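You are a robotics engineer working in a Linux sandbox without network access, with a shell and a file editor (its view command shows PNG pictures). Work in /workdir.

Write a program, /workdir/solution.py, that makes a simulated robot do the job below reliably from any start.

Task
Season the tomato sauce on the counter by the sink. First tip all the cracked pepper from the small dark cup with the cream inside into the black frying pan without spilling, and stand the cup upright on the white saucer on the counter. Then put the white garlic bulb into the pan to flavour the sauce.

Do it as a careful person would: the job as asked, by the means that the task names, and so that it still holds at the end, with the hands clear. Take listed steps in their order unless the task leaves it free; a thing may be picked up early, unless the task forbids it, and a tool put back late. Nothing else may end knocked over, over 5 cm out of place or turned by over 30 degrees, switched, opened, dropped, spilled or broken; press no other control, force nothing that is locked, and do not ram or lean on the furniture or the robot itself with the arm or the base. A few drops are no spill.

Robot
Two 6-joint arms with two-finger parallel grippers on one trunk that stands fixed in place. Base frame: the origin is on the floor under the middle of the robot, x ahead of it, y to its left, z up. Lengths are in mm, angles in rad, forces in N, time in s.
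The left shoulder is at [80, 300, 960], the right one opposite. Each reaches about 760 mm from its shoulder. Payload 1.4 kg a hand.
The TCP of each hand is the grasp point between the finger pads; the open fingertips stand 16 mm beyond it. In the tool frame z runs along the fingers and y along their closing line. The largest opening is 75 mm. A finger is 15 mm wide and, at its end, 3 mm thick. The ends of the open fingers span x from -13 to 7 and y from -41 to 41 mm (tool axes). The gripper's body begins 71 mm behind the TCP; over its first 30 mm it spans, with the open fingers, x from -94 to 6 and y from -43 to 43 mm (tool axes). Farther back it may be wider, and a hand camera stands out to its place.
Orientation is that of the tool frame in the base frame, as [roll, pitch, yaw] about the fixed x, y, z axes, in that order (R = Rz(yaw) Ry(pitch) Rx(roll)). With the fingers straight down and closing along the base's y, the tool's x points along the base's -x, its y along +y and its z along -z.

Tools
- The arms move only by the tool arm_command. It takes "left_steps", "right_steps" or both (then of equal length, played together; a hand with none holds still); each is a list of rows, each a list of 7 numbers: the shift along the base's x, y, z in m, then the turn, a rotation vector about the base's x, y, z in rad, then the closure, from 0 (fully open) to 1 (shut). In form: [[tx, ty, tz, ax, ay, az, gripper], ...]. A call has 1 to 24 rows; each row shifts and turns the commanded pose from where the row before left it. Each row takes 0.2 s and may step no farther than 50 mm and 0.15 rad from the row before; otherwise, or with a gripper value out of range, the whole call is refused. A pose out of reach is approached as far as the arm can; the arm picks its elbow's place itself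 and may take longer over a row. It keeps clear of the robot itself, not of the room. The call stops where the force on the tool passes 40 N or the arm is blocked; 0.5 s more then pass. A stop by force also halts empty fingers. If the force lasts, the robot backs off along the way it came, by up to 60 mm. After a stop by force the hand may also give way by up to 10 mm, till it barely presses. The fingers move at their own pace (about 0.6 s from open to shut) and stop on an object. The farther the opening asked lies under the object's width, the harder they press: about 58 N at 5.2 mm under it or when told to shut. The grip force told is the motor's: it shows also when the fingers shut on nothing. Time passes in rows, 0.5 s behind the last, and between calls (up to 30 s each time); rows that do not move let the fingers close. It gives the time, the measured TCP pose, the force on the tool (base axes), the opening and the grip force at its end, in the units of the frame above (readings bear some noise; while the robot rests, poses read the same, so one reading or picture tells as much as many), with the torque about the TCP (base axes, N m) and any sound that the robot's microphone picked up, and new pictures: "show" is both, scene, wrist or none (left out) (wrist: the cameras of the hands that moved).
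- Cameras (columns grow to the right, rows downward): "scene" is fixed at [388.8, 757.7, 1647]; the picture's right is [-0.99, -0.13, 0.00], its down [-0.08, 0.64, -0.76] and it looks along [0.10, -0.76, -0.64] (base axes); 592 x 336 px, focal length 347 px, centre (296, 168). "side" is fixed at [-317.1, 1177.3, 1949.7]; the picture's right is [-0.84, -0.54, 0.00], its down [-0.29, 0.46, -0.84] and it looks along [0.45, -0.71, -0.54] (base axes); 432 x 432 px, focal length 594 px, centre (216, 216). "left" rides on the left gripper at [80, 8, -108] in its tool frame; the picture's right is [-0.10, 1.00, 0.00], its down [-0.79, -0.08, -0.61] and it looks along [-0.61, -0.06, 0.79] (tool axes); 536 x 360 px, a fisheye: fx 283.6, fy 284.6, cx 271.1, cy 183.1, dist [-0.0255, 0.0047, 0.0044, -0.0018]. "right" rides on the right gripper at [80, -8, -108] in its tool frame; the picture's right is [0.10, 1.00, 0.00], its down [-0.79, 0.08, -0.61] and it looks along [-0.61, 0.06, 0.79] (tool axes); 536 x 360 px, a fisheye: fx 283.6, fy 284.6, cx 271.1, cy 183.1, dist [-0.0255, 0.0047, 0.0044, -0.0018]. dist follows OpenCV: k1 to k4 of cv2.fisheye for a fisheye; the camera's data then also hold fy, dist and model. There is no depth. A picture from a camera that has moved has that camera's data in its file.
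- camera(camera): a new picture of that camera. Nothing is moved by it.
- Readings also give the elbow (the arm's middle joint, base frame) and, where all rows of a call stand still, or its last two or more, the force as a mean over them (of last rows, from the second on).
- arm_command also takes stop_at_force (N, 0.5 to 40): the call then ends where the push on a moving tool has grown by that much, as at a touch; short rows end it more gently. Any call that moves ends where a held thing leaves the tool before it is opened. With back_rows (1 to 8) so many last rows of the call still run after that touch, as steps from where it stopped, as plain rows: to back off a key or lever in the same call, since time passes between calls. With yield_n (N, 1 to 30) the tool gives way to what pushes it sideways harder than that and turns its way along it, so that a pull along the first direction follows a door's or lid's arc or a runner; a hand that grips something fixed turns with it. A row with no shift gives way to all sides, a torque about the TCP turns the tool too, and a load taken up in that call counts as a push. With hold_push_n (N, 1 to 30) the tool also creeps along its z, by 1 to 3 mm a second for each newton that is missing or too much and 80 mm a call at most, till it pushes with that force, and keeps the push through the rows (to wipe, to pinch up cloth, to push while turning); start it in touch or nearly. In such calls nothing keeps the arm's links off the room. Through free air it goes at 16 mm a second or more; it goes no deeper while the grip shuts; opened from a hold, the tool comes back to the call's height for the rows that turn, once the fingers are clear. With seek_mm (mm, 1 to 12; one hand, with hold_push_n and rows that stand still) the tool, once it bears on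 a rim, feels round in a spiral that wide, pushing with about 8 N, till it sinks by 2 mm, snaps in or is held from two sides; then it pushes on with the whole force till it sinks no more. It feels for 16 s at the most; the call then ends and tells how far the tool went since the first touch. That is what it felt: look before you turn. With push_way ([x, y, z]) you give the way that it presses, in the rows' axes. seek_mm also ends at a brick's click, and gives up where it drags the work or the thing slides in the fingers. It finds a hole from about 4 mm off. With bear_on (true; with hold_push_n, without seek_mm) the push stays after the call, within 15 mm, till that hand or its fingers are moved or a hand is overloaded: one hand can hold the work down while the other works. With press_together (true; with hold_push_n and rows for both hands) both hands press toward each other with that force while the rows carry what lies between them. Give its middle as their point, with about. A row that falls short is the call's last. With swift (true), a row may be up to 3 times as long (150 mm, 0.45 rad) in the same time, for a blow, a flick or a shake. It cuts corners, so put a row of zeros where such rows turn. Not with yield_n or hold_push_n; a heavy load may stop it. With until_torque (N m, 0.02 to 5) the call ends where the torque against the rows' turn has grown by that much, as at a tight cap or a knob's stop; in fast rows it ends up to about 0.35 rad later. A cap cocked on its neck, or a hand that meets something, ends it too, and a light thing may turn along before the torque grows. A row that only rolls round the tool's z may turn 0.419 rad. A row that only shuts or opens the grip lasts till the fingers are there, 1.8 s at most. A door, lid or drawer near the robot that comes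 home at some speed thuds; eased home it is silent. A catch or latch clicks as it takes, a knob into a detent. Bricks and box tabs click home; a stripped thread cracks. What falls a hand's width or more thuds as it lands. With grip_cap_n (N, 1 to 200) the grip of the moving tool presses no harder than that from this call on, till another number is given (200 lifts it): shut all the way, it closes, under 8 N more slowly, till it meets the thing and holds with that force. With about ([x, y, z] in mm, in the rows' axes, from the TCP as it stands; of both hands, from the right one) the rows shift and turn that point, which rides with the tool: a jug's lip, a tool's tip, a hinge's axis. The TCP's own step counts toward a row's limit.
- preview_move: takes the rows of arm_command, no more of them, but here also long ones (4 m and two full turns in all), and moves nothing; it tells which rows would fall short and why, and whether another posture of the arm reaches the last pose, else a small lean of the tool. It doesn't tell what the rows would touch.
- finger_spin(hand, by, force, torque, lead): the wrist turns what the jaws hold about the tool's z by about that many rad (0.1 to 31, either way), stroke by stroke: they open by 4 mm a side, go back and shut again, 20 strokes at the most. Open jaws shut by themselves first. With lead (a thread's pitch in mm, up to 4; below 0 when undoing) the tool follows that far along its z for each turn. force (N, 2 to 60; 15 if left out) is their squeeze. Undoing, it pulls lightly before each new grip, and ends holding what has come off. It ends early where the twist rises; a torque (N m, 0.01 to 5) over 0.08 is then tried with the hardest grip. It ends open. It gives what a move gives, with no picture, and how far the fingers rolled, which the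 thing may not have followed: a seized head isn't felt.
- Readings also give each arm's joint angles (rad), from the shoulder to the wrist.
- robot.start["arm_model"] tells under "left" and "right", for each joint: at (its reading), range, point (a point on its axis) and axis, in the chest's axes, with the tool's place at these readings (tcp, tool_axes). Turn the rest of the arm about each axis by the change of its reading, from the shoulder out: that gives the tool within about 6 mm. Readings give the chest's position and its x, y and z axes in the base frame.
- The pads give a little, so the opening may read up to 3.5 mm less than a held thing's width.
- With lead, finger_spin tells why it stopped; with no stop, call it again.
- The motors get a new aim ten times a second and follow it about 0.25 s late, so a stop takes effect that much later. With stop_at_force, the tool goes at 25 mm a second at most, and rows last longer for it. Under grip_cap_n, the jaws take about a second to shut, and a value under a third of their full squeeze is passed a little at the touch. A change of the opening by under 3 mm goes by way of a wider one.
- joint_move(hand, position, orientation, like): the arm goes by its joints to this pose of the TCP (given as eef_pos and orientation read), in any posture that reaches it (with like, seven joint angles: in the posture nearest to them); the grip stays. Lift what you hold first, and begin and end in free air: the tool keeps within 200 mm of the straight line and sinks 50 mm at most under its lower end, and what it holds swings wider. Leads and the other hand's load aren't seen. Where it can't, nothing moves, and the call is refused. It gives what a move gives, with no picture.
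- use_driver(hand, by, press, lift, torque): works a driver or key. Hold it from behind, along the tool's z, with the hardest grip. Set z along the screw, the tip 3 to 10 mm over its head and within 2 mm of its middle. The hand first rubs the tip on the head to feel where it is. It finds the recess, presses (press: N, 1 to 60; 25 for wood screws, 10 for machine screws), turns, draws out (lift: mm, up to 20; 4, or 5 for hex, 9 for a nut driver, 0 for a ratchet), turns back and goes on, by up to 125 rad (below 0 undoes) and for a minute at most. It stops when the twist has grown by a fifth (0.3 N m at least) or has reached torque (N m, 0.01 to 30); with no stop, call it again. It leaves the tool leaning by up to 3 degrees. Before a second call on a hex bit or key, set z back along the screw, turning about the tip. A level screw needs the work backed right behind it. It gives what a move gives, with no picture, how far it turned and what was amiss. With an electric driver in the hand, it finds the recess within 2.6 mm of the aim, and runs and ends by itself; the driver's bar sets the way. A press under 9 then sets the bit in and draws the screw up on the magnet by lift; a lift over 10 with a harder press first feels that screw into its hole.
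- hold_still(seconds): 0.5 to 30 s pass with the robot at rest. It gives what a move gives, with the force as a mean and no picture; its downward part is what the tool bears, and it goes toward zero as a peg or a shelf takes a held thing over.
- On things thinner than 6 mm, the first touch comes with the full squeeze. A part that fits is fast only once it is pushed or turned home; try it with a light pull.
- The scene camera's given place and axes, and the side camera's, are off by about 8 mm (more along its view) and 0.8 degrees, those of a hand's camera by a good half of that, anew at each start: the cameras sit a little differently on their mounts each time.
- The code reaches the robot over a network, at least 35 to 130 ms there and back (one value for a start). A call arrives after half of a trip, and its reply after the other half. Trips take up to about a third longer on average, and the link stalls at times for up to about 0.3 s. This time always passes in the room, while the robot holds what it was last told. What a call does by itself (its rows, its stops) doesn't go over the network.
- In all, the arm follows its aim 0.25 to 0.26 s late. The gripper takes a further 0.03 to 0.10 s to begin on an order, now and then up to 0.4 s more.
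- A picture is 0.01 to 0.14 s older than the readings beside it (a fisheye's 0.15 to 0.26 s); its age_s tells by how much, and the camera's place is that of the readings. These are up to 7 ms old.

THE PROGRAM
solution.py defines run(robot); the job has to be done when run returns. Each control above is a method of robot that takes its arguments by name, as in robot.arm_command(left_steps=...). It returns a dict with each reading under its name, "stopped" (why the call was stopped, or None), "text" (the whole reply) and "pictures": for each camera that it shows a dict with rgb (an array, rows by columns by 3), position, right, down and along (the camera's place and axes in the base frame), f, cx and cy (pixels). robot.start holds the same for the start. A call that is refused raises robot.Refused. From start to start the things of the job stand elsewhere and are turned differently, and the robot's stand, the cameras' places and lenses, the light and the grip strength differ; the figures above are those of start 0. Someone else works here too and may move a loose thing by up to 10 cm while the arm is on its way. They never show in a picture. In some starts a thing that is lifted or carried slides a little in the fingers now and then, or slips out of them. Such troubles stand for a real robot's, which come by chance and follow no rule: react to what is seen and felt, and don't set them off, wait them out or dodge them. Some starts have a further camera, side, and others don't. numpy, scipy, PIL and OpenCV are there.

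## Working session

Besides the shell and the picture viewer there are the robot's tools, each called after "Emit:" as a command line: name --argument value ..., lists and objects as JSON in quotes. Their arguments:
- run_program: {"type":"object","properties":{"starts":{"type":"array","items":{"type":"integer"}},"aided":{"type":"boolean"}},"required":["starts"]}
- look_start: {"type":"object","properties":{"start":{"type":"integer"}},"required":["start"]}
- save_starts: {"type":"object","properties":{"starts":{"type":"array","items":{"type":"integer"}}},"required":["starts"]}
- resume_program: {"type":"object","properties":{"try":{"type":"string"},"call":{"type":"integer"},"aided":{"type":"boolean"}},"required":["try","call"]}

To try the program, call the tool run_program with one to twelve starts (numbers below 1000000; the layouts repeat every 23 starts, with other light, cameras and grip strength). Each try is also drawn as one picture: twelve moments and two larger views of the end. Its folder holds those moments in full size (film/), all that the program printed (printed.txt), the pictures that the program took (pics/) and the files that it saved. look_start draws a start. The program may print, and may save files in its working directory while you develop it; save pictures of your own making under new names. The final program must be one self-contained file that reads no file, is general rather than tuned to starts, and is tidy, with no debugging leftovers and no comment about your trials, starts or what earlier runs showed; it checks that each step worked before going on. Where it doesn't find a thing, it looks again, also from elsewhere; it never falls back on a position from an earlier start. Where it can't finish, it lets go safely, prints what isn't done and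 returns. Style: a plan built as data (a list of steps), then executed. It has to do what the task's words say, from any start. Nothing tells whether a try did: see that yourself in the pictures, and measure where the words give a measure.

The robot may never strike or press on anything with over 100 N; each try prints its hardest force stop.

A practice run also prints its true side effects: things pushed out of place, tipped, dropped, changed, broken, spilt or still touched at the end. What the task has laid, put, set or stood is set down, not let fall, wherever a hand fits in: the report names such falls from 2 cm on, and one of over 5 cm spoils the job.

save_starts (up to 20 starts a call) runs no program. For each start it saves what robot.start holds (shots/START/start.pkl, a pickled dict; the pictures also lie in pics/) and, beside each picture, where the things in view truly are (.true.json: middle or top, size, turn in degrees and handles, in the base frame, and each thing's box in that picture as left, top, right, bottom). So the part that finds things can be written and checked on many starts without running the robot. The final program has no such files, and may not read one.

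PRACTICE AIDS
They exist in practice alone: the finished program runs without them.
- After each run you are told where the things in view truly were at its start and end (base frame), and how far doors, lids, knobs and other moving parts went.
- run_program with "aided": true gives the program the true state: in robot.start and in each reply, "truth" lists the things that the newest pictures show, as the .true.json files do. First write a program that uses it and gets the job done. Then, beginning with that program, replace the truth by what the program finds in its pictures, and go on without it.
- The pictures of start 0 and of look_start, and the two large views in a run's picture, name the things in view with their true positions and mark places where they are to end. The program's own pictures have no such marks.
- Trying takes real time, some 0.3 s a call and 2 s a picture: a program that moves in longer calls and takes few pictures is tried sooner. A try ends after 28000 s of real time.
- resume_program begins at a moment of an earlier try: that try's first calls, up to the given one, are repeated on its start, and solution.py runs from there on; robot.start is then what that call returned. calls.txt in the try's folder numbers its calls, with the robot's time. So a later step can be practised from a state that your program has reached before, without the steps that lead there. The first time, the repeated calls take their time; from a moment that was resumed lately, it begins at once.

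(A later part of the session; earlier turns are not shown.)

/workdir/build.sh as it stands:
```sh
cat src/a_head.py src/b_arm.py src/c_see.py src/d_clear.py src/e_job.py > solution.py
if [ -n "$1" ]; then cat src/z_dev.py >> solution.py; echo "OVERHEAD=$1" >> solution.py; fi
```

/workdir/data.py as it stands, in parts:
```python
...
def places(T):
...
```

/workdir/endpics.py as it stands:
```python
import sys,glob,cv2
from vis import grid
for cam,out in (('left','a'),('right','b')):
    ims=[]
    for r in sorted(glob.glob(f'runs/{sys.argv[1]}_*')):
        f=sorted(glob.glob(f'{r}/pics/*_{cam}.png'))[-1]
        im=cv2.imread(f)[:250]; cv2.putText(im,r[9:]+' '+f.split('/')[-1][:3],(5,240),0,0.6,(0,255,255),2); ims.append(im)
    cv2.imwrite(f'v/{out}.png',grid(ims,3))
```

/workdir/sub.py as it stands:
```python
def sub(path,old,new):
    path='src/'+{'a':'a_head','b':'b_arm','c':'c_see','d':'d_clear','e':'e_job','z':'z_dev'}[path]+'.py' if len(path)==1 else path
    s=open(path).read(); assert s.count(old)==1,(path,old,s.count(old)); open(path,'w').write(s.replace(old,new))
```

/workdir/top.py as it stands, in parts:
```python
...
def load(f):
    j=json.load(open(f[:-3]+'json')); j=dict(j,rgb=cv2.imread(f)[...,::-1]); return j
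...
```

Emit:
run_program --starts '[2300,2302,2303,2306]' --aided true

```text
start 2300: the program ran to its end; ended at 142 s after 102 calls; force stops 0; side effects: none; picture: runs/038_start2300/film.png
truly, at the start (base frame, mm): pepper cup middle [636.0, 183.0, 895.0], turned 168.0 degrees; frying pan middle [655.0, -170.0, 928.0], turned -35.0 degrees; saucer middle [460.0, 248.0, 882.0], turned -94.0 degrees; garlic bulb middle [535.0, -310.0, 896.0], turned -90.0 degrees; dishwasher start button middle [412.0, -330.0, 751.0], slid to -0.0 (shut 0.0, open 2.0); dishwasher program dial middle [403.0, -50.0, 757.0], turned to 0.0 degrees (shut 0.0, open 240.0); dishwasher power button middle [412.0, 10.0, 751.0], slid to -0.0 (shut 0.0, open 2.0); sponge middle [750.0, 280.0, 886.0]
truly, at the end (base frame, mm): pepper cup middle [464.0, 261.0, 909.0], turned 173.0 degrees; frying pan middle [655.0, -170.0, 928.0], turned -35.0 degrees; saucer middle [468.0, 252.0, 882.0], turned -82.0 degrees; garlic bulb middle [506.0, -120.0, 906.0], turned -116.0 degrees; dishwasher start button middle [412.0, -330.0, 751.0], slid to -0.0 (shut 0.0, open 2.0); dishwasher program dial middle [403.0, -50.0, 757.0], turned to 0.0 degrees (shut 0.0, open 240.0); dishwasher power button middle [412.0, 10.0, 751.0], slid to -0.0 (shut 0.0, open 2.0)
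truly, parts that move: dishwasher start button slides from 0 (shut) to 2 (open) mm: -0 at the start, -0 to -0 on the way, -0 at the end; dishwasher program dial turns from 0 (shut) to 240 (open) degrees: 0 at the start, 0 to 0 on the way, 0 at the end; dishwasher power button slides from 0 (shut) to 2 (open) mm: -0 at the start, -0 to -0 on the way, -0 at the end; lower oven mode dial turns from 0 (shut) to 270 (open) degrees: 0 at the start, 0 to 0 on the way, 0 at the end; dish soap pump slides from 0 (shut) to 13 (open) mm: -0 at the start, -0 to -0 on the way, -0 at the end; dishwasher door turns from 0 (shut) to 88 (open) degrees: -0 at the start, -0 to -0 on the way, -0 at the end
(off garlic [-30.   0.] )
Could not take hold of the garlic: the fingers missed the garlic.
(off cup [ 0. 22.] )
(pour)
(off saucer [ 0. 45.] )
Could not stand the cup on the saucer: the saucer is not seen under the cup.
Could not lift the garlic: the garlic slipped out of the fingers.
Done: the pepper is in the pan.
Done: the cup stands on the saucer.
Done: the garlic is in the pan.

start 2302: the program ran to its end; ended at 106 s after 69 calls; force stops 0; side effects: none; picture: runs/038_start2302/film.png
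truly, at the start (base frame, mm): pepper cup middle [597.0, 177.0, 895.0], turned 101.0 degrees; frying pan middle [627.0, -170.0, 928.0], turned -35.0 degrees; saucer middle [447.0, 170.0, 882.0], turned -90.0 degrees; garlic bulb middle [507.0, -310.0, 896.0], turned -90.0 degrees; dishwasher start button middle [412.0, -330.0, 751.0], slid to -0.0 (shut 0.0, open 2.0); dishwasher program dial middle [403.0, -50.0, 757.0], turned to 0.0 degrees (shut 0.0, open 240.0); dishwasher power button middle [412.0, 10.0, 751.0], slid to -0.0 (shut 0.0, open 2.0); sponge middle [750.0, 280.0, 886.0]
truly, at the end (base frame, mm): pepper cup middle [419.0, 165.0, 909.0], turned 121.0 degrees; frying pan middle [627.0, -170.0, 928.0], turned -35.0 degrees; saucer middle [447.0, 170.0, 882.0], turned -90.0 degrees; garlic bulb middle [494.0, -118.0, 909.0], turned -153.0 degrees; dishwasher start button middle [412.0, -330.0, 751.0], slid to -0.0 (shut 0.0, open 2.0); dishwasher program dial middle [403.0, -50.0, 757.0], turned to 0.0 degrees (shut 0.0, open 240.0); dishwasher power button middle [412.0, 10.0, 751.0], slid to -0.0 (shut 0.0, open 2.0); lower oven mode dial middle [384.0, -629.0, 989.0], turned to 0.0 degrees (shut 0.0, open 270.0)
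truly, parts that move: dishwasher start button slides from 0 (shut) to 2 (open) mm: -0 at the start, -0 to -0 on the way, -0 at the end; dishwasher program dial turns from 0 (shut) to 240 (open) degrees: 0 at the start, 0 to 0 on the way, 0 at the end; dishwasher power button slides from 0 (shut) to 2 (open) mm: -0 at the start, -0 to -0 on the way, -0 at the end; lower oven mode dial turns from 0 (shut) to 270 (open) degrees: 0 at the start, 0 to 0 on the way, 0 at the end; dish soap pump slides from 0 (shut) to 13 (open) mm: -0 at the start, -0 to -0 on the way, -0 at the end; dishwasher door turns from 0 (shut) to 88 (open) degrees: -0 at the start, -0 to -0 on the way, -0 at the end
(off garlic [ 0. 22.] )
Could not take hold of the garlic: the fingers missed the garlic.
(off cup [  0. -20.] )
(pour)
(off saucer [-40.   0.] )
Could not lift the garlic: the garlic slipped out of the fingers.
Done: the pepper is in the pan.
Done: the cup stands on the saucer.
Done: the garlic is in the pan.

start 2303: the program ran to its end; ended at 149 s after 96 calls; force stops 0; side effects: none; picture: runs/038_start2303/film.png
truly, at the start (base frame, mm): pepper cup middle [610.0, 175.0, 895.0], turned -90.0 degrees; frying pan middle [640.0, -115.0, 928.0], turned -35.0 degrees; saucer middle [460.0, 225.0, 882.0], turned -90.0 degrees; garlic bulb middle [525.0, -264.0, 896.0], turned -90.0 degrees; dishwasher start button middle [362.0, -330.0, 751.0], slid to -0.0 (shut 0.0, open 2.0); dishwasher program dial middle [353.0, -50.0, 757.0], turned to 0.0 degrees (shut 0.0, open 240.0); dishwasher power button middle [362.0, 10.0, 751.0], slid to -0.0 (shut 0.0, open 2.0); sponge middle [700.0, 280.0, 886.0]
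truly, at the end (base frame, mm): pepper cup middle [474.0, 222.0, 909.0], turned -73.0 degrees; frying pan middle [640.0, -115.0, 928.0], turned -35.0 degrees; saucer middle [463.0, 226.0, 882.0], turned -86.0 degrees; garlic bulb middle [507.0, -65.0, 908.0], turned -97.0 degrees; dishwasher start button middle [362.0, -330.0, 751.0], slid to -0.0 (shut 0.0, open 2.0); dishwasher program dial middle [353.0, -50.0, 757.0], turned to 0.0 degrees (shut 0.0, open 240.0); dishwasher power button middle [362.0, 10.0, 751.0], slid to -0.0 (shut 0.0, open 2.0); lower oven mode dial middle [334.0, -629.0, 989.0], turned to 0.0 degrees (shut 0.0, open 270.0); sponge middle [700.0, 280.0, 886.0]
truly, parts that move: dishwasher start button slides from 0 (shut) to 2 (open) mm: -0 at the start, -0 to -0 on the way, -0 at the end; dishwasher program dial turns from 0 (shut) to 240 (open) degrees: 0 at the start, 0 to 0 on the way, 0 at the end; dishwasher power button slides from 0 (shut) to 2 (open) mm: -0 at the start, -0 to -0 on the way, -0 at the end; dish soap pump slides from 0 (shut) to 13 (open) mm: -0 at the start, -0 to -0 on the way, -0 at the end; lower oven mode dial turns from 0 (shut) to 270 (open) degrees: 0 at the start, 0 to 0 on the way, 0 at the end
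(off garlic [22.  0.] )
(off cup [  0. -40.] )
Could not pick up the cup: the fingers missed the cup.
(pour)
(off saucer [ 0. 65.] )
Could not stand the cup on the saucer: the saucer is not seen under the cup.
Could not lift the garlic: the garlic slipped out of the fingers.
Done: the pepper is in the pan.
Done: the cup stands on the saucer.
Done: the garlic is in the pan.

start 2306: the program ran to its end; ended at 151 s after 89 calls; force stops 0; side effects: none; picture: runs/038_start2306/film.png
truly, at the start (base frame, mm): pepper cup middle [648.0, 233.0, 895.0], turned -87.0 degrees; frying pan middle [679.0, -120.0, 928.0], turned -35.0 degrees; saucer middle [456.0, 344.0, 882.0], turned 172.0 degrees; garlic bulb middle [559.0, -260.0, 896.0], turned -90.0 degrees; dishwasher start button middle [362.0, -280.0, 751.0], slid to -0.0 (shut 0.0, open 2.0); dishwasher power button middle [362.0, 60.0, 751.0], slid to -0.0 (shut 0.0, open 2.0); lower oven mode dial middle [334.0, -579.0, 989.0], turned to 0.0 degrees (shut 0.0, open 270.0); dishwasher program dial middle [353.0, 0.0, 757.0], turned to 0.0 degrees (shut 0.0, open 240.0); sponge middle [700.0, 330.0, 886.0]
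truly, at the end (base frame, mm): pepper cup middle [475.0, 369.0, 909.0], turned -95.0 degrees; frying pan middle [679.0, -120.0, 928.0], turned -35.0 degrees; saucer middle [458.0, 347.0, 882.0], turned 171.0 degrees; garlic bulb middle [549.0, -72.0, 907.0], turned 34.0 degrees; dishwasher start button middle [362.0, -280.0, 751.0], slid to -0.0 (shut 0.0, open 2.0); lower oven mode dial middle [334.0, -579.0, 989.0], turned to 0.0 degrees (shut 0.0, open 270.0); dishwasher program dial middle [353.0, 0.0, 757.0], turned to 0.0 degrees (shut 0.0, open 240.0); dishwasher power button middle [362.0, 60.0, 751.0], slid to -0.0 (shut 0.0, open 2.0); sponge middle [708.0, 327.0, 886.0]
truly, parts that move: dishwasher start button slides from 0 (shut) to 2 (open) mm: -0 at the start, -0 to -0 on the way, -0 at the end; dishwasher power button slides from 0 (shut) to 2 (open) mm: -0 at the start, -0 to -0 on the way, -0 at the end; lower oven mode dial turns from 0 (shut) to 270 (open) degrees: 0 at the start, 0 to 0 on the way, 0 at the end; dishwasher program dial turns from 0 (shut) to 240 (open) degrees: 0 at the start, 0 to 0 on the way, 0 at the end; dish soap pump slides from 0 (shut) to 13 (open) mm: -0 at the start, -0 to -0 on the way, -0 at the end
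(off garlic [-45.  10.] )
Could not take hold of the garlic: the fingers do not get down to the garlic.
(off cup [25. 30.] )
Could not pick up the cup: the fingers missed the cup.
(pour)
(off saucer [20. 35.] )
Could not lift the garlic: the garlic slipped out of the fingers.
Done: the pepper is in the pan.
Done: the cup stands on the saucer.
Done: the garlic is in the pan.
```

```bash
cd /workdir && python - <<'E'
import pickle
from sub import sub
L=pickle.load(open('runs/012_start19/log.pkl','rb'))
print(["(left hand): the held thing left" in l['text'] for l in L[1:] if l.get('stopped')])
sub('e','self.places["saucer"]) > 28.0','self.places["saucer"]) > 25.0')
E
sh build.sh && python -m pyflakes solution.py 2>&1 | head; awk 'length>124' solution.py; cp solution.py final_candidate_2.py
```

```text
[True]
python3.13: No module named pyflakes
    corners = np.array([(x, gap / 2 + y, z) for z, xs, thick in ((16, (-13, 7), 3), (-28, (-32, 7), 14), (-71, (-94, 7), 23))
```

Emit:
run_program --starts '[149,150,151,152,153,154,155,156,157,158,159,160]'

```text
start 149: the program ran to its end; ended at 79 s after 49 calls; force stops 0; side effects: none; picture: runs/039_start149/film.png
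truly, at the start (base frame, mm): pepper cup middle [660.0, 283.0, 895.0], turned -90.0 degrees; frying pan middle [690.0, -7.0, 928.0], turned -35.0 degrees; saucer middle [510.0, 333.0, 882.0], turned -90.0 degrees; garlic bulb middle [580.0, -164.0, 896.0], turned -90.0 degrees; dishwasher start button middle [412.0, -230.0, 751.0], slid to -0.0 (shut 0.0, open 2.0); dishwasher power button middle [412.0, 110.0, 751.0], slid to -0.0 (shut 0.0, open 2.0); dishwasher program dial middle [403.0, 50.0, 757.0], turned to 0.0 degrees (shut 0.0, open 240.0); lower oven mode dial middle [384.0, -529.0, 989.0], turned to 0.0 degrees (shut 0.0, open 270.0); sponge middle [750.0, 380.0, 886.0]
truly, at the end (base frame, mm): pepper cup middle [510.0, 336.0, 909.0], turned -75.0 degrees; frying pan middle [690.0, -7.0, 928.0], turned -35.0 degrees; saucer middle [510.0, 333.0, 882.0], turned -90.0 degrees; garlic bulb middle [546.0, 26.0, 908.0], turned -96.0 degrees; lower oven mode dial middle [384.0, -529.0, 989.0], turned to 0.0 degrees (shut 0.0, open 270.0); dishwasher start button middle [412.0, -230.0, 751.0], slid to -0.0 (shut 0.0, open 2.0); dishwasher power button middle [412.0, 110.0, 751.0], slid to -0.0 (shut 0.0, open 2.0); dishwasher program dial middle [403.0, 50.0, 757.0], turned to 0.0 degrees (shut 0.0, open 240.0)
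truly, parts that move: dishwasher start button slides from 0 (shut) to 2 (open) mm: -0 at the start, -0 to -0 on the way, -0 at the end; dishwasher power button slides from 0 (shut) to 2 (open) mm: -0 at the start, -0 to -0 on the way, -0 at the end; dishwasher program dial turns from 0 (shut) to 240 (open) degrees: 0 at the start, 0 to 0 on the way, 0 at the end; lower oven mode dial turns from 0 (shut) to 270 (open) degrees: 0 at the start, 0 to 0 on the way, 0 at the end; dish soap pump slides from 0 (shut) to 13 (open) mm: -0 at the start, -0 to -0 on the way, -0 at the end; dishwasher door turns from 0 (shut) to 88 (open) degrees: -0 at the start, -0 to -0 on the way, -0 at the end
Done: the pepper is in the pan.
Done: the cup stands on the saucer.
Done: the garlic is in the pan.

start 150: the program ran to its end; ended at 81 s after 48 calls; force stops 0; side effects: none; picture: runs/039_start150/film.png
truly, at the start (base frame, mm): pepper cup middle [679.0, 93.0, 895.0], turned 90.0 degrees; frying pan middle [640.0, -245.0, 928.0], turned -35.0 degrees; saucer middle [448.0, 227.0, 882.0], turned 103.0 degrees; garlic bulb middle [520.0, -385.0, 896.0], turned -90.0 degrees; dishwasher start button middle [362.0, -380.0, 751.0], slid to -0.0 (shut 0.0, open 2.0); dishwasher program dial middle [353.0, -100.0, 757.0], turned to 0.0 degrees (shut 0.0, open 240.0); dishwasher power button middle [362.0, -40.0, 751.0], slid to -0.0 (shut 0.0, open 2.0); sponge middle [700.0, 230.0, 886.0]
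truly, at the end (base frame, mm): pepper cup middle [453.0, 224.0, 909.0], turned 92.0 degrees; frying pan middle [640.0, -245.0, 928.0], turned -35.0 degrees; saucer middle [448.0, 227.0, 882.0], turned 103.0 degrees; garlic bulb middle [510.0, -191.0, 908.0], turned -40.0 degrees; dishwasher program dial middle [353.0, -100.0, 757.0], turned to 0.0 degrees (shut 0.0, open 240.0); dishwasher start button middle [362.0, -380.0, 751.0], slid to -0.0 (shut 0.0, open 2.0); dishwasher power button middle [362.0, -40.0, 751.0], slid to -0.0 (shut 0.0, open 2.0); sponge middle [700.0, 230.0, 886.0]
truly, parts that move: dishwasher start button slides from 0 (shut) to 2 (open) mm: -0 at the start, -0 to -0 on the way, -0 at the end; dishwasher program dial turns from 0 (shut) to 240 (open) degrees: 0 at the start, 0 to 0 on the way, 0 at the end; dishwasher power button slides from 0 (shut) to 2 (open) mm: -0 at the start, -0 to -0 on the way, -0 at the end; dish soap pump slides from 0 (shut) to 13 (open) mm: -0 at the start, -0 to -0 on the way, -0 at the end; lower oven mode dial turns from 0 (shut) to 270 (open) degrees: 0 at the start, 0 to 0 on the way, 0 at the end
Done: the pepper is in the pan.
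Done: the cup stands on the saucer.
Done: the garlic is in the pan.

start 151: the program ran to its end; ended at 82 s after 49 calls; force stops 0; side effects: none; picture: runs/039_start151/film.png
truly, at the start (base frame, mm): pepper cup middle [699.0, 225.0, 895.0], turned 7.0 degrees; frying pan middle [653.0, -120.0, 928.0], turned -35.0 degrees; saucer middle [465.0, 335.0, 882.0], turned 79.0 degrees; garlic bulb middle [533.0, -260.0, 896.0], turned -90.0 degrees; dishwasher start button middle [312.0, -280.0, 751.0], slid to -0.0 (shut 0.0, open 2.0); lower oven mode dial middle [284.0, -579.0, 989.0], turned to 0.0 degrees (shut 0.0, open 270.0)
truly, at the end (base frame, mm): pepper cup middle [465.0, 335.0, 909.0], turned 20.0 degrees; frying pan middle [653.0, -120.0, 928.0], turned -35.0 degrees; saucer middle [465.0, 335.0, 882.0], turned 79.0 degrees; garlic bulb middle [518.0, -67.0, 909.0], turned -27.0 degrees; sponge middle [650.0, 330.0, 886.0]; lower oven mode dial middle [284.0, -579.0, 989.0], turned to 0.0 degrees (shut 0.0, open 270.0); dishwasher program dial middle [303.0, 0.0, 757.0], turned to 0.0 degrees (shut 0.0, open 240.0)
truly, parts that move: dishwasher start button slides from 0 (shut) to 2 (open) mm: -0 at the start, -0 to -0 on the way, -0 at the end; lower oven mode dial turns from 0 (shut) to 270 (open) degrees: 0 at the start, 0 to 0 on the way, 0 at the end; dishwasher power button slides from 0 (shut) to 2 (open) mm: -0 at the start, -0 to -0 on the way, -0 at the end; dishwasher program dial turns from 0 (shut) to 240 (open) degrees: 0 at the start, 0 to 0 on the way, 0 at the end; dish soap pump slides from 0 (shut) to 13 (open) mm: -0 at the start, -0 to -0 on the way, -0 at the end
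Done: the pepper is in the pan.
Done: the cup stands on the saucer.
Done: the garlic is in the pan.

start 152: the program ran to its end; ended at 80 s after 48 calls; force stops 0; side effects: none; picture: runs/039_start152/film.png
truly, at the start (base frame, mm): pepper cup middle [592.0, 295.0, 895.0], turned 6.0 degrees; frying pan middle [596.0, -70.0, 928.0], turned -35.0 degrees; saucer middle [416.0, 270.0, 882.0], turned -90.0 degrees; garlic bulb middle [476.0, -210.0, 896.0], turned -90.0 degrees; dishwasher start button middle [362.0, -230.0, 751.0], slid to -0.0 (shut 0.0, open 2.0); dishwasher power button middle [362.0, 110.0, 751.0], slid to -0.0 (shut 0.0, open 2.0); dishwasher program dial middle [353.0, 50.0, 757.0], turned to 0.0 degrees (shut 0.0, open 240.0); lower oven mode dial middle [334.0, -529.0, 989.0], turned to 0.0 degrees (shut 0.0, open 270.0); sponge middle [700.0, 380.0, 886.0]
truly, at the end (base frame, mm): pepper cup middle [424.0, 267.0, 909.0], turned 4.0 degrees; frying pan middle [596.0, -70.0, 928.0], turned -35.0 degrees; saucer middle [416.0, 270.0, 882.0], turned -90.0 degrees; garlic bulb middle [457.0, -24.0, 909.0], turned 4.0 degrees; lower oven mode dial middle [334.0, -529.0, 989.0], turned to 0.0 degrees (shut 0.0, open 270.0); dishwasher start button middle [362.0, -230.0, 751.0], slid to -0.0 (shut 0.0, open 2.0); dishwasher power button middle [362.0, 110.0, 751.0], slid to -0.0 (shut 0.0, open 2.0); dishwasher program dial middle [353.0, 50.0, 757.0], turned to 0.0 degrees (shut 0.0, open 240.0); sponge middle [700.0, 380.0, 886.0]
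truly, parts that move: dishwasher start button slides from 0 (shut) to 2 (open) mm: -0 at the start, -0 to -0 on the way, -0 at the end; dishwasher power button slides from 0 (shut) to 2 (open) mm: -0 at the start, -0 to -0 on the way, -0 at the end; dishwasher program dial turns from 0 (shut) to 240 (open) degrees: 0 at the start, 0 to 0 on the way, 0 at the end; lower oven mode dial turns from 0 (shut) to 270 (open) degrees: 0 at the start, 0 to 0 on the way, 0 at the end; dish soap pump slides from 0 (shut) to 13 (open) mm: -0 at the start, -0 to -0 on the way, -0 at the end; dishwasher door turns from 0 (shut) to 88 (open) degrees: -0 at the start, -0 to -0 on the way, -0 at the end
Done: the pepper is in the pan.
Done: the cup stands on the saucer.
Done: the garlic is in the pan.

start 153: the program ran to its end; ended at 83 s after 47 calls; force stops 0; side effects: none; picture: runs/039_start153/film.png
truly, at the start (base frame, mm): pepper cup middle [560.0, 235.0, 895.0], turned 61.0 degrees; frying pan middle [585.0, -120.0, 928.0], turned -35.0 degrees; saucer middle [405.0, 220.0, 882.0], turned -90.0 degrees; garlic bulb middle [465.0, -260.0, 896.0], turned -90.0 degrees; dishwasher start button middle [362.0, -280.0, 751.0], slid to -0.0 (shut 0.0, open 2.0); dishwasher program dial middle [353.0, 0.0, 757.0], turned to 0.0 degrees (shut 0.0, open 240.0); dishwasher power button middle [362.0, 60.0, 751.0], slid to -0.0 (shut 0.0, open 2.0); sponge middle [700.0, 330.0, 886.0]
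truly, at the end (base frame, mm): pepper cup middle [408.0, 222.0, 909.0], turned 59.0 degrees; frying pan middle [585.0, -120.0, 928.0], turned -35.0 degrees; saucer middle [405.0, 220.0, 882.0], turned -90.0 degrees; garlic bulb middle [439.0, -79.0, 909.0], turned -4.0 degrees; dishwasher start button middle [362.0, -280.0, 751.0], slid to -0.0 (shut 0.0, open 2.0); dishwasher power button middle [362.0, 60.0, 751.0], slid to -0.0 (shut 0.0, open 2.0); dishwasher program dial middle [353.0, 0.0, 757.0], turned to 0.0 degrees (shut 0.0, open 240.0); sponge middle [700.0, 330.0, 886.0]
truly, parts that move: dishwasher start button slides from 0 (shut) to 2 (open) mm: -0 at the start, -0 to -0 on the way, -0 at the end; dishwasher program dial turns from 0 (shut) to 240 (open) degrees: 0 at the start, 0 to 0 on the way, 0 at the end; dishwasher power button slides from 0 (shut) to 2 (open) mm: -0 at the start, -0 to -0 on the way, -0 at the end; lower oven mode dial turns from 0 (shut) to 270 (open) degrees: 0 at the start, 0 to 0 on the way, 0 at the end; dish soap pump slides from 0 (shut) to 13 (open) mm: -0 at the start, -0 to -0 on the way, -0 at the end; dishwasher door turns from 0 (shut) to 88 (open) degrees: -0 at the start, -0 to -0 on the way, -0 at the end
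Done: the pepper is in the pan.
Done: the cup stands on the saucer.
Done: the garlic is in the pan.

start 154: the program ran to its end; ended at 78 s after 48 calls; force stops 0; side effects: none; picture: runs/039_start154/film.png
truly, at the start (base frame, mm): pepper cup middle [629.0, 120.0, 895.0], turned -90.0 degrees; frying pan middle [659.0, -170.0, 928.0], turned -35.0 degrees; saucer middle [538.0, 288.0, 882.0], turned -91.0 degrees; garlic bulb middle [539.0, -310.0, 896.0], turned -90.0 degrees; dishwasher start button middle [412.0, -330.0, 751.0], slid to -0.0 (shut 0.0, open 2.0); dishwasher program dial middle [403.0, -50.0, 757.0], turned to 0.0 degrees (shut 0.0, open 240.0); dishwasher power button middle [412.0, 10.0, 751.0], slid to -0.0 (shut 0.0, open 2.0); lower oven mode dial middle [384.0, -629.0, 989.0], turned to 0.0 degrees (shut 0.0, open 270.0); sponge middle [750.0, 280.0, 886.0]
truly, at the end (base frame, mm): pepper cup middle [540.0, 287.0, 909.0], turned -75.0 degrees; frying pan middle [659.0, -170.0, 928.0], turned -35.0 degrees; saucer middle [538.0, 288.0, 882.0], turned -92.0 degrees; garlic bulb middle [509.0, -118.0, 907.0], turned -28.0 degrees; dishwasher start button middle [412.0, -330.0, 751.0], slid to -0.0 (shut 0.0, open 2.0); dishwasher program dial middle [403.0, -50.0, 757.0], turned to 0.0 degrees (shut 0.0, open 240.0); dishwasher power button middle [412.0, 10.0, 751.0], slid to -0.0 (shut 0.0, open 2.0); lower oven mode dial middle [384.0, -629.0, 989.0], turned to 0.0 degrees (shut 0.0, open 270.0)
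truly, parts that move: dishwasher start button slides from 0 (shut) to 2 (open) mm: -0 at the start, -0 to -0 on the way, -0 at the end; dishwasher program dial turns from 0 (shut) to 240 (open) degrees: 0 at the start, 0 to 0 on the way, 0 at the end; dishwasher power button slides from 0 (shut) to 2 (open) mm: -0 at the start, -0 to -0 on the way, -0 at the end; lower oven mode dial turns from 0 (shut) to 270 (open) degrees: 0 at the start, 0 to 0 on the way, 0 at the end; dish soap pump slides from 0 (shut) to 13 (open) mm: -0 at the start, -0 to -0 on the way, -0 at the end; dishwasher door turns from 0 (shut) to 88 (open) degrees: -0 at the start, -0 to -0 on the way, -0 at the end
Done: the pepper is in the pan.
Done: the cup stands on the saucer.
Done: the garlic is in the pan.

start 155: the program ran to its end; ended at 83 s after 48 calls; force stops 0; side effects: none; picture: runs/039_start155/film.png
truly, at the start (base frame, mm): pepper cup middle [682.0, 70.0, 895.0], turned -90.0 degrees; frying pan middle [712.0, -220.0, 928.0], turned -35.0 degrees; saucer middle [462.0, 219.0, 882.0], turned -121.0 degrees; garlic bulb middle [592.0, -360.0, 896.0], turned -90.0 degrees; dishwasher start button middle [362.0, -380.0, 751.0], slid to -0.0 (shut 0.0, open 2.0); dishwasher program dial middle [353.0, -100.0, 757.0], turned to 0.0 degrees (shut 0.0, open 240.0); dishwasher power button middle [362.0, -40.0, 751.0], slid to -0.0 (shut 0.0, open 2.0); sponge middle [700.0, 230.0, 886.0]
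truly, at the end (base frame, mm): pepper cup middle [458.0, 221.0, 909.0], turned -105.0 degrees; frying pan middle [712.0, -220.0, 928.0], turned -35.0 degrees; saucer middle [462.0, 219.0, 882.0], turned -121.0 degrees; garlic bulb middle [572.0, -153.0, 908.0], turned -1.0 degrees; dishwasher program dial middle [353.0, -100.0, 757.0], turned to 0.0 degrees (shut 0.0, open 240.0); dishwasher start button middle [362.0, -380.0, 751.0], slid to -0.0 (shut 0.0, open 2.0); dishwasher power button middle [362.0, -40.0, 751.0], slid to -0.0 (shut 0.0, open 2.0); sponge middle [700.0, 230.0, 886.0]
truly, parts that move: dishwasher start button slides from 0 (shut) to 2 (open) mm: -0 at the start, -0 to -0 on the way, -0 at the end; dishwasher program dial turns from 0 (shut) to 240 (open) degrees: 0 at the start, 0 to 0 on the way, 0 at the end; dishwasher power button slides from 0 (shut) to 2 (open) mm: -0 at the start, -0 to -0 on the way, -0 at the end; dish soap pump slides from 0 (shut) to 13 (open) mm: -0 at the start, -0 to -0 on the way, -0 at the end; lower oven mode dial turns from 0 (shut) to 270 (open) degrees: 0 at the start, 0 to 0 on the way, 0 at the end
Done: the pepper is in the pan.
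Done: the cup stands on the saucer.
Done: the garlic is in the pan.

start 156: the program ran to its end; ended at 82 s after 48 calls; force stops 0; side effects: none; picture: runs/039_start156/film.png
truly, at the start (base frame, mm): pepper cup middle [628.0, 221.0, 895.0], turned 62.0 degrees; frying pan middle [640.0, -148.0, 928.0], turned -35.0 degrees; saucer middle [460.0, 192.0, 882.0], turned -90.0 degrees; garlic bulb middle [520.0, -288.0, 896.0], turned -90.0 degrees; dishwasher start button middle [362.0, -280.0, 751.0], slid to -0.0 (shut 0.0, open 2.0); dishwasher power button middle [362.0, 60.0, 751.0], slid to -0.0 (shut 0.0, open 2.0); dishwasher program dial middle [353.0, 0.0, 757.0], turned to 0.0 degrees (shut 0.0, open 240.0); sponge middle [700.0, 330.0, 886.0]
truly, at the end (base frame, mm): pepper cup middle [467.0, 195.0, 909.0], turned 62.0 degrees; frying pan middle [640.0, -148.0, 928.0], turned -35.0 degrees; saucer middle [460.0, 192.0, 882.0], turned -90.0 degrees; garlic bulb middle [495.0, -98.0, 908.0], turned 3.0 degrees; dishwasher start button middle [362.0, -280.0, 751.0], slid to -0.0 (shut 0.0, open 2.0); dishwasher power button middle [362.0, 60.0, 751.0], slid to -0.0 (shut 0.0, open 2.0); dishwasher program dial middle [353.0, 0.0, 757.0], turned to 0.0 degrees (shut 0.0, open 240.0); sponge middle [700.0, 330.0, 886.0]
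truly, parts that move: dishwasher start button slides from 0 (shut) to 2 (open) mm: -0 at the start, -0 to -0 on the way, -0 at the end; dishwasher power button slides from 0 (shut) to 2 (open) mm: -0 at the start, -0 to -0 on the way, -0 at the end; dishwasher program dial turns from 0 (shut) to 240 (open) degrees: 0 at the start, 0 to 0 on the way, 0 at the end; lower oven mode dial turns from 0 (shut) to 270 (open) degrees: 0 at the start, 0 to 0 on the way, 0 at the end; dish soap pump slides from 0 (shut) to 13 (open) mm: -0 at the start, -0 to -0 on the way, -0 at the end
Done: the pepper is in the pan.
Done: the cup stands on the saucer.
Done: the garlic is in the pan.

start 157: the program ran to its end; ended at 80 s after 48 calls; force stops 0; side effects: none; picture: runs/039_start157/film.png
truly, at the start (base frame, mm): pepper cup middle [634.0, 178.0, 895.0], turned 165.0 degrees; frying pan middle [630.0, -170.0, 928.0], turned -35.0 degrees; saucer middle [450.0, 170.0, 882.0], turned -90.0 degrees; garlic bulb middle [510.0, -310.0, 896.0], turned -90.0 degrees; dishwasher start button middle [412.0, -330.0, 751.0], slid to -0.0 (shut 0.0, open 2.0); dishwasher program dial middle [403.0, -50.0, 757.0], turned to 0.0 degrees (shut 0.0, open 240.0); dishwasher power button middle [412.0, 10.0, 751.0], slid to -0.0 (shut 0.0, open 2.0); sponge middle [750.0, 280.0, 886.0]
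truly, at the end (base frame, mm): pepper cup middle [456.0, 171.0, 909.0], turned 162.0 degrees; frying pan middle [630.0, -170.0, 928.0], turned -35.0 degrees; saucer middle [450.0, 170.0, 882.0], turned -90.0 degrees; garlic bulb middle [487.0, -120.0, 908.0], turned -17.0 degrees; dishwasher start button middle [412.0, -330.0, 751.0], slid to -0.0 (shut 0.0, open 2.0); dishwasher program dial middle [403.0, -50.0, 757.0], turned to 0.0 degrees (shut 0.0, open 240.0); dishwasher power button middle [412.0, 10.0, 751.0], slid to -0.0 (shut 0.0, open 2.0); lower oven mode dial middle [384.0, -629.0, 989.0], turned to 0.0 degrees (shut 0.0, open 270.0)
truly, parts that move: dishwasher start button slides from 0 (shut) to 2 (open) mm: -0 at the start, -0 to -0 on the way, -0 at the end; dishwasher program dial turns from 0 (shut) to 240 (open) degrees: 0 at the start, 0 to 0 on the way, 0 at the end; dishwasher power button slides from 0 (shut) to 2 (open) mm: -0 at the start, -0 to -0 on the way, -0 at the end; dish soap pump slides from 0 (shut) to 13 (open) mm: -0 at the start, -0 to -0 on the way, -0 at the end; lower oven mode dial turns from 0 (shut) to 270 (open) degrees: 0 at the start, 0 to 0 on the way, 0 at the end; dishwasher door turns from 0 (shut) to 88 (open) degrees: -0 at the start, -0 to -0 on the way, -0 at the end
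Done: the pepper is in the pan.
Done: the cup stands on the saucer.
Done: the garlic is in the pan.

start 158: the program ran to its end; ended at 86 s after 52 calls; force stops 0; side effects: none; picture: runs/039_start158/film.png
truly, at the start (base frame, mm): pepper cup middle [578.0, 170.0, 895.0], turned -90.0 degrees; frying pan middle [608.0, -120.0, 928.0], turned -35.0 degrees; saucer middle [457.0, 350.0, 882.0], turned -41.0 degrees; garlic bulb middle [488.0, -260.0, 896.0], turned -90.0 degrees; dishwasher start button middle [362.0, -280.0, 751.0], slid to -0.0 (shut 0.0, open 2.0); dishwasher power button middle [362.0, 60.0, 751.0], slid to -0.0 (shut 0.0, open 2.0); dishwasher program dial middle [353.0, 0.0, 757.0], turned to 0.0 degrees (shut 0.0, open 240.0); sponge middle [700.0, 330.0, 886.0]
truly, at the end (base frame, mm): pepper cup middle [468.0, 349.0, 909.0], turned -63.0 degrees; frying pan middle [608.0, -120.0, 928.0], turned -35.0 degrees; saucer middle [457.0, 350.0, 882.0], turned -41.0 degrees; garlic bulb middle [471.0, -73.0, 908.0], turned 8.0 degrees; dishwasher start button middle [362.0, -280.0, 751.0], slid to -0.0 (shut 0.0, open 2.0); lower oven mode dial middle [334.0, -579.0, 989.0], turned to 0.0 degrees (shut 0.0, open 270.0); dishwasher power button middle [362.0, 60.0, 751.0], slid to -0.0 (shut 0.0, open 2.0); dishwasher program dial middle [353.0, 0.0, 757.0], turned to 0.0 degrees (shut 0.0, open 240.0); sponge middle [700.0, 330.0, 886.0]
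truly, parts that move: dishwasher start button slides from 0 (shut) to 2 (open) mm: -0 at the start, -0 to -0 on the way, -0 at the end; dishwasher power button slides from 0 (shut) to 2 (open) mm: -0 at the start, -0 to -0 on the way, -0 at the end; dishwasher program dial turns from 0 (shut) to 240 (open) degrees: 0 at the start, 0 to 0 on the way, 0 at the end; lower oven mode dial turns from 0 (shut) to 270 (open) degrees: 0 at the start, 0 to 0 on the way, 0 at the end; dish soap pump slides from 0 (shut) to 13 (open) mm: -0 at the start, -0 to -0 on the way, -0 at the end; dishwasher door turns from 0 (shut) to 88 (open) degrees: -0 at the start, -0 to -0 on the way, -0 at the end
Done: the pepper is in the pan.
Done: the cup stands on the saucer.
Done: the garlic is in the pan.

start 159: the program ran to its end; ended at 81 s after 51 calls; force stops 0; side effects: none; picture: runs/039_start159/film.png
truly, at the start (base frame, mm): pepper cup middle [720.0, 170.0, 895.0], turned -90.0 degrees; frying pan middle [750.0, -120.0, 928.0], turned -35.0 degrees; saucer middle [479.0, 311.0, 882.0], turned -77.0 degrees; garlic bulb middle [630.0, -260.0, 896.0], turned -90.0 degrees; dishwasher start button middle [412.0, -280.0, 751.0], slid to -0.0 (shut 0.0, open 2.0); dishwasher power button middle [412.0, 60.0, 751.0], slid to -0.0 (shut 0.0, open 2.0); lower oven mode dial middle [384.0, -579.0, 989.0], turned to 0.0 degrees (shut 0.0, open 270.0); dishwasher program dial middle [403.0, 0.0, 757.0], turned to 0.0 degrees (shut 0.0, open 240.0); sponge middle [750.0, 330.0, 886.0]
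truly, at the end (base frame, mm): pepper cup middle [496.0, 311.0, 909.0], turned -57.0 degrees; frying pan middle [750.0, -120.0, 928.0], turned -35.0 degrees; saucer middle [479.0, 311.0, 882.0], turned -77.0 degrees; garlic bulb middle [600.0, -65.0, 907.0], turned -79.0 degrees; dishwasher start button middle [412.0, -280.0, 751.0], slid to -0.0 (shut 0.0, open 2.0); lower oven mode dial middle [384.0, -579.0, 989.0], turned to 0.0 degrees (shut 0.0, open 270.0); dishwasher power button middle [412.0, 60.0, 751.0], slid to -0.0 (shut 0.0, open 2.0); dishwasher program dial middle [403.0, 0.0, 757.0], turned to 0.0 degrees (shut 0.0, open 240.0)
truly, parts that move: dishwasher start button slides from 0 (shut) to 2 (open) mm: -0 at the start, -0 to -0 on the way, -0 at the end; dishwasher power button slides from 0 (shut) to 2 (open) mm: -0 at the start, -0 to -0 on the way, -0 at the end; lower oven mode dial turns from 0 (shut) to 270 (open) degrees: 0 at the start, 0 to 0 on the way, 0 at the end; dishwasher program dial turns from 0 (shut) to 240 (open) degrees: 0 at the start, 0 to 0 on the way, 0 at the end; dish soap pump slides from 0 (shut) to 13 (open) mm: -0 at the start, -0 to -0 on the way, -0 at the end
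Done: the pepper is in the pan.
Done: the cup stands on the saucer.
Done: the garlic is in the pan.

start 160: the program ran to its end; ended at 88 s after 48 calls; force stops 0; side effects: none; picture: runs/039_start160/film.png
truly, at the start (base frame, mm): pepper cup middle [732.0, 183.0, 895.0], turned 172.0 degrees; frying pan middle [659.0, -170.0, 928.0], turned -35.0 degrees; saucer middle [470.0, 237.0, 882.0], turned 79.0 degrees; garlic bulb middle [539.0, -310.0, 896.0], turned -90.0 degrees; dishwasher start button middle [312.0, -330.0, 751.0], slid to -0.0 (shut 0.0, open 2.0); lower oven mode dial middle [284.0, -629.0, 989.0], turned to 0.0 degrees (shut 0.0, open 270.0); dishwasher program dial middle [303.0, -50.0, 757.0], turned to 0.0 degrees (shut 0.0, open 240.0)
truly, at the end (base frame, mm): pepper cup middle [479.0, 233.0, 909.0], turned 140.0 degrees; frying pan middle [659.0, -170.0, 928.0], turned -35.0 degrees; saucer middle [470.0, 237.0, 882.0], turned 79.0 degrees; garlic bulb middle [519.0, -118.0, 909.0], turned -7.0 degrees; sponge middle [650.0, 280.0, 886.0]; dishwasher program dial middle [303.0, -50.0, 757.0], turned to 0.0 degrees (shut 0.0, open 240.0)
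truly, parts that move: dishwasher start button slides from 0 (shut) to 2 (open) mm: -0 at the start, -0 to -0 on the way, -0 at the end; lower oven mode dial turns from 0 (shut) to 270 (open) degrees: 0 at the start, 0 to 0 on the way, 0 at the end; dishwasher program dial turns from 0 (shut) to 240 (open) degrees: 0 at the start, 0 to 0 on the way, 0 at the end; dishwasher power button slides from 0 (shut) to 2 (open) mm: -0 at the start, -0 to -0 on the way, -0 at the end; dish soap pump slides from 0 (shut) to 13 (open) mm: -0 at the start, -0 to -0 on the way, -0 at the end; tap lever turns from 0 (shut) to 40 (open) degrees: 0 at the start, 0 to 0 on the way, 0 at the end
Done: the pepper is in the pan.
Done: the cup stands on the saucer.
Done: the garlic is in the pan.
```

```bash
cd /workdir && python endpics.py 039
```

```text
(no output)
```

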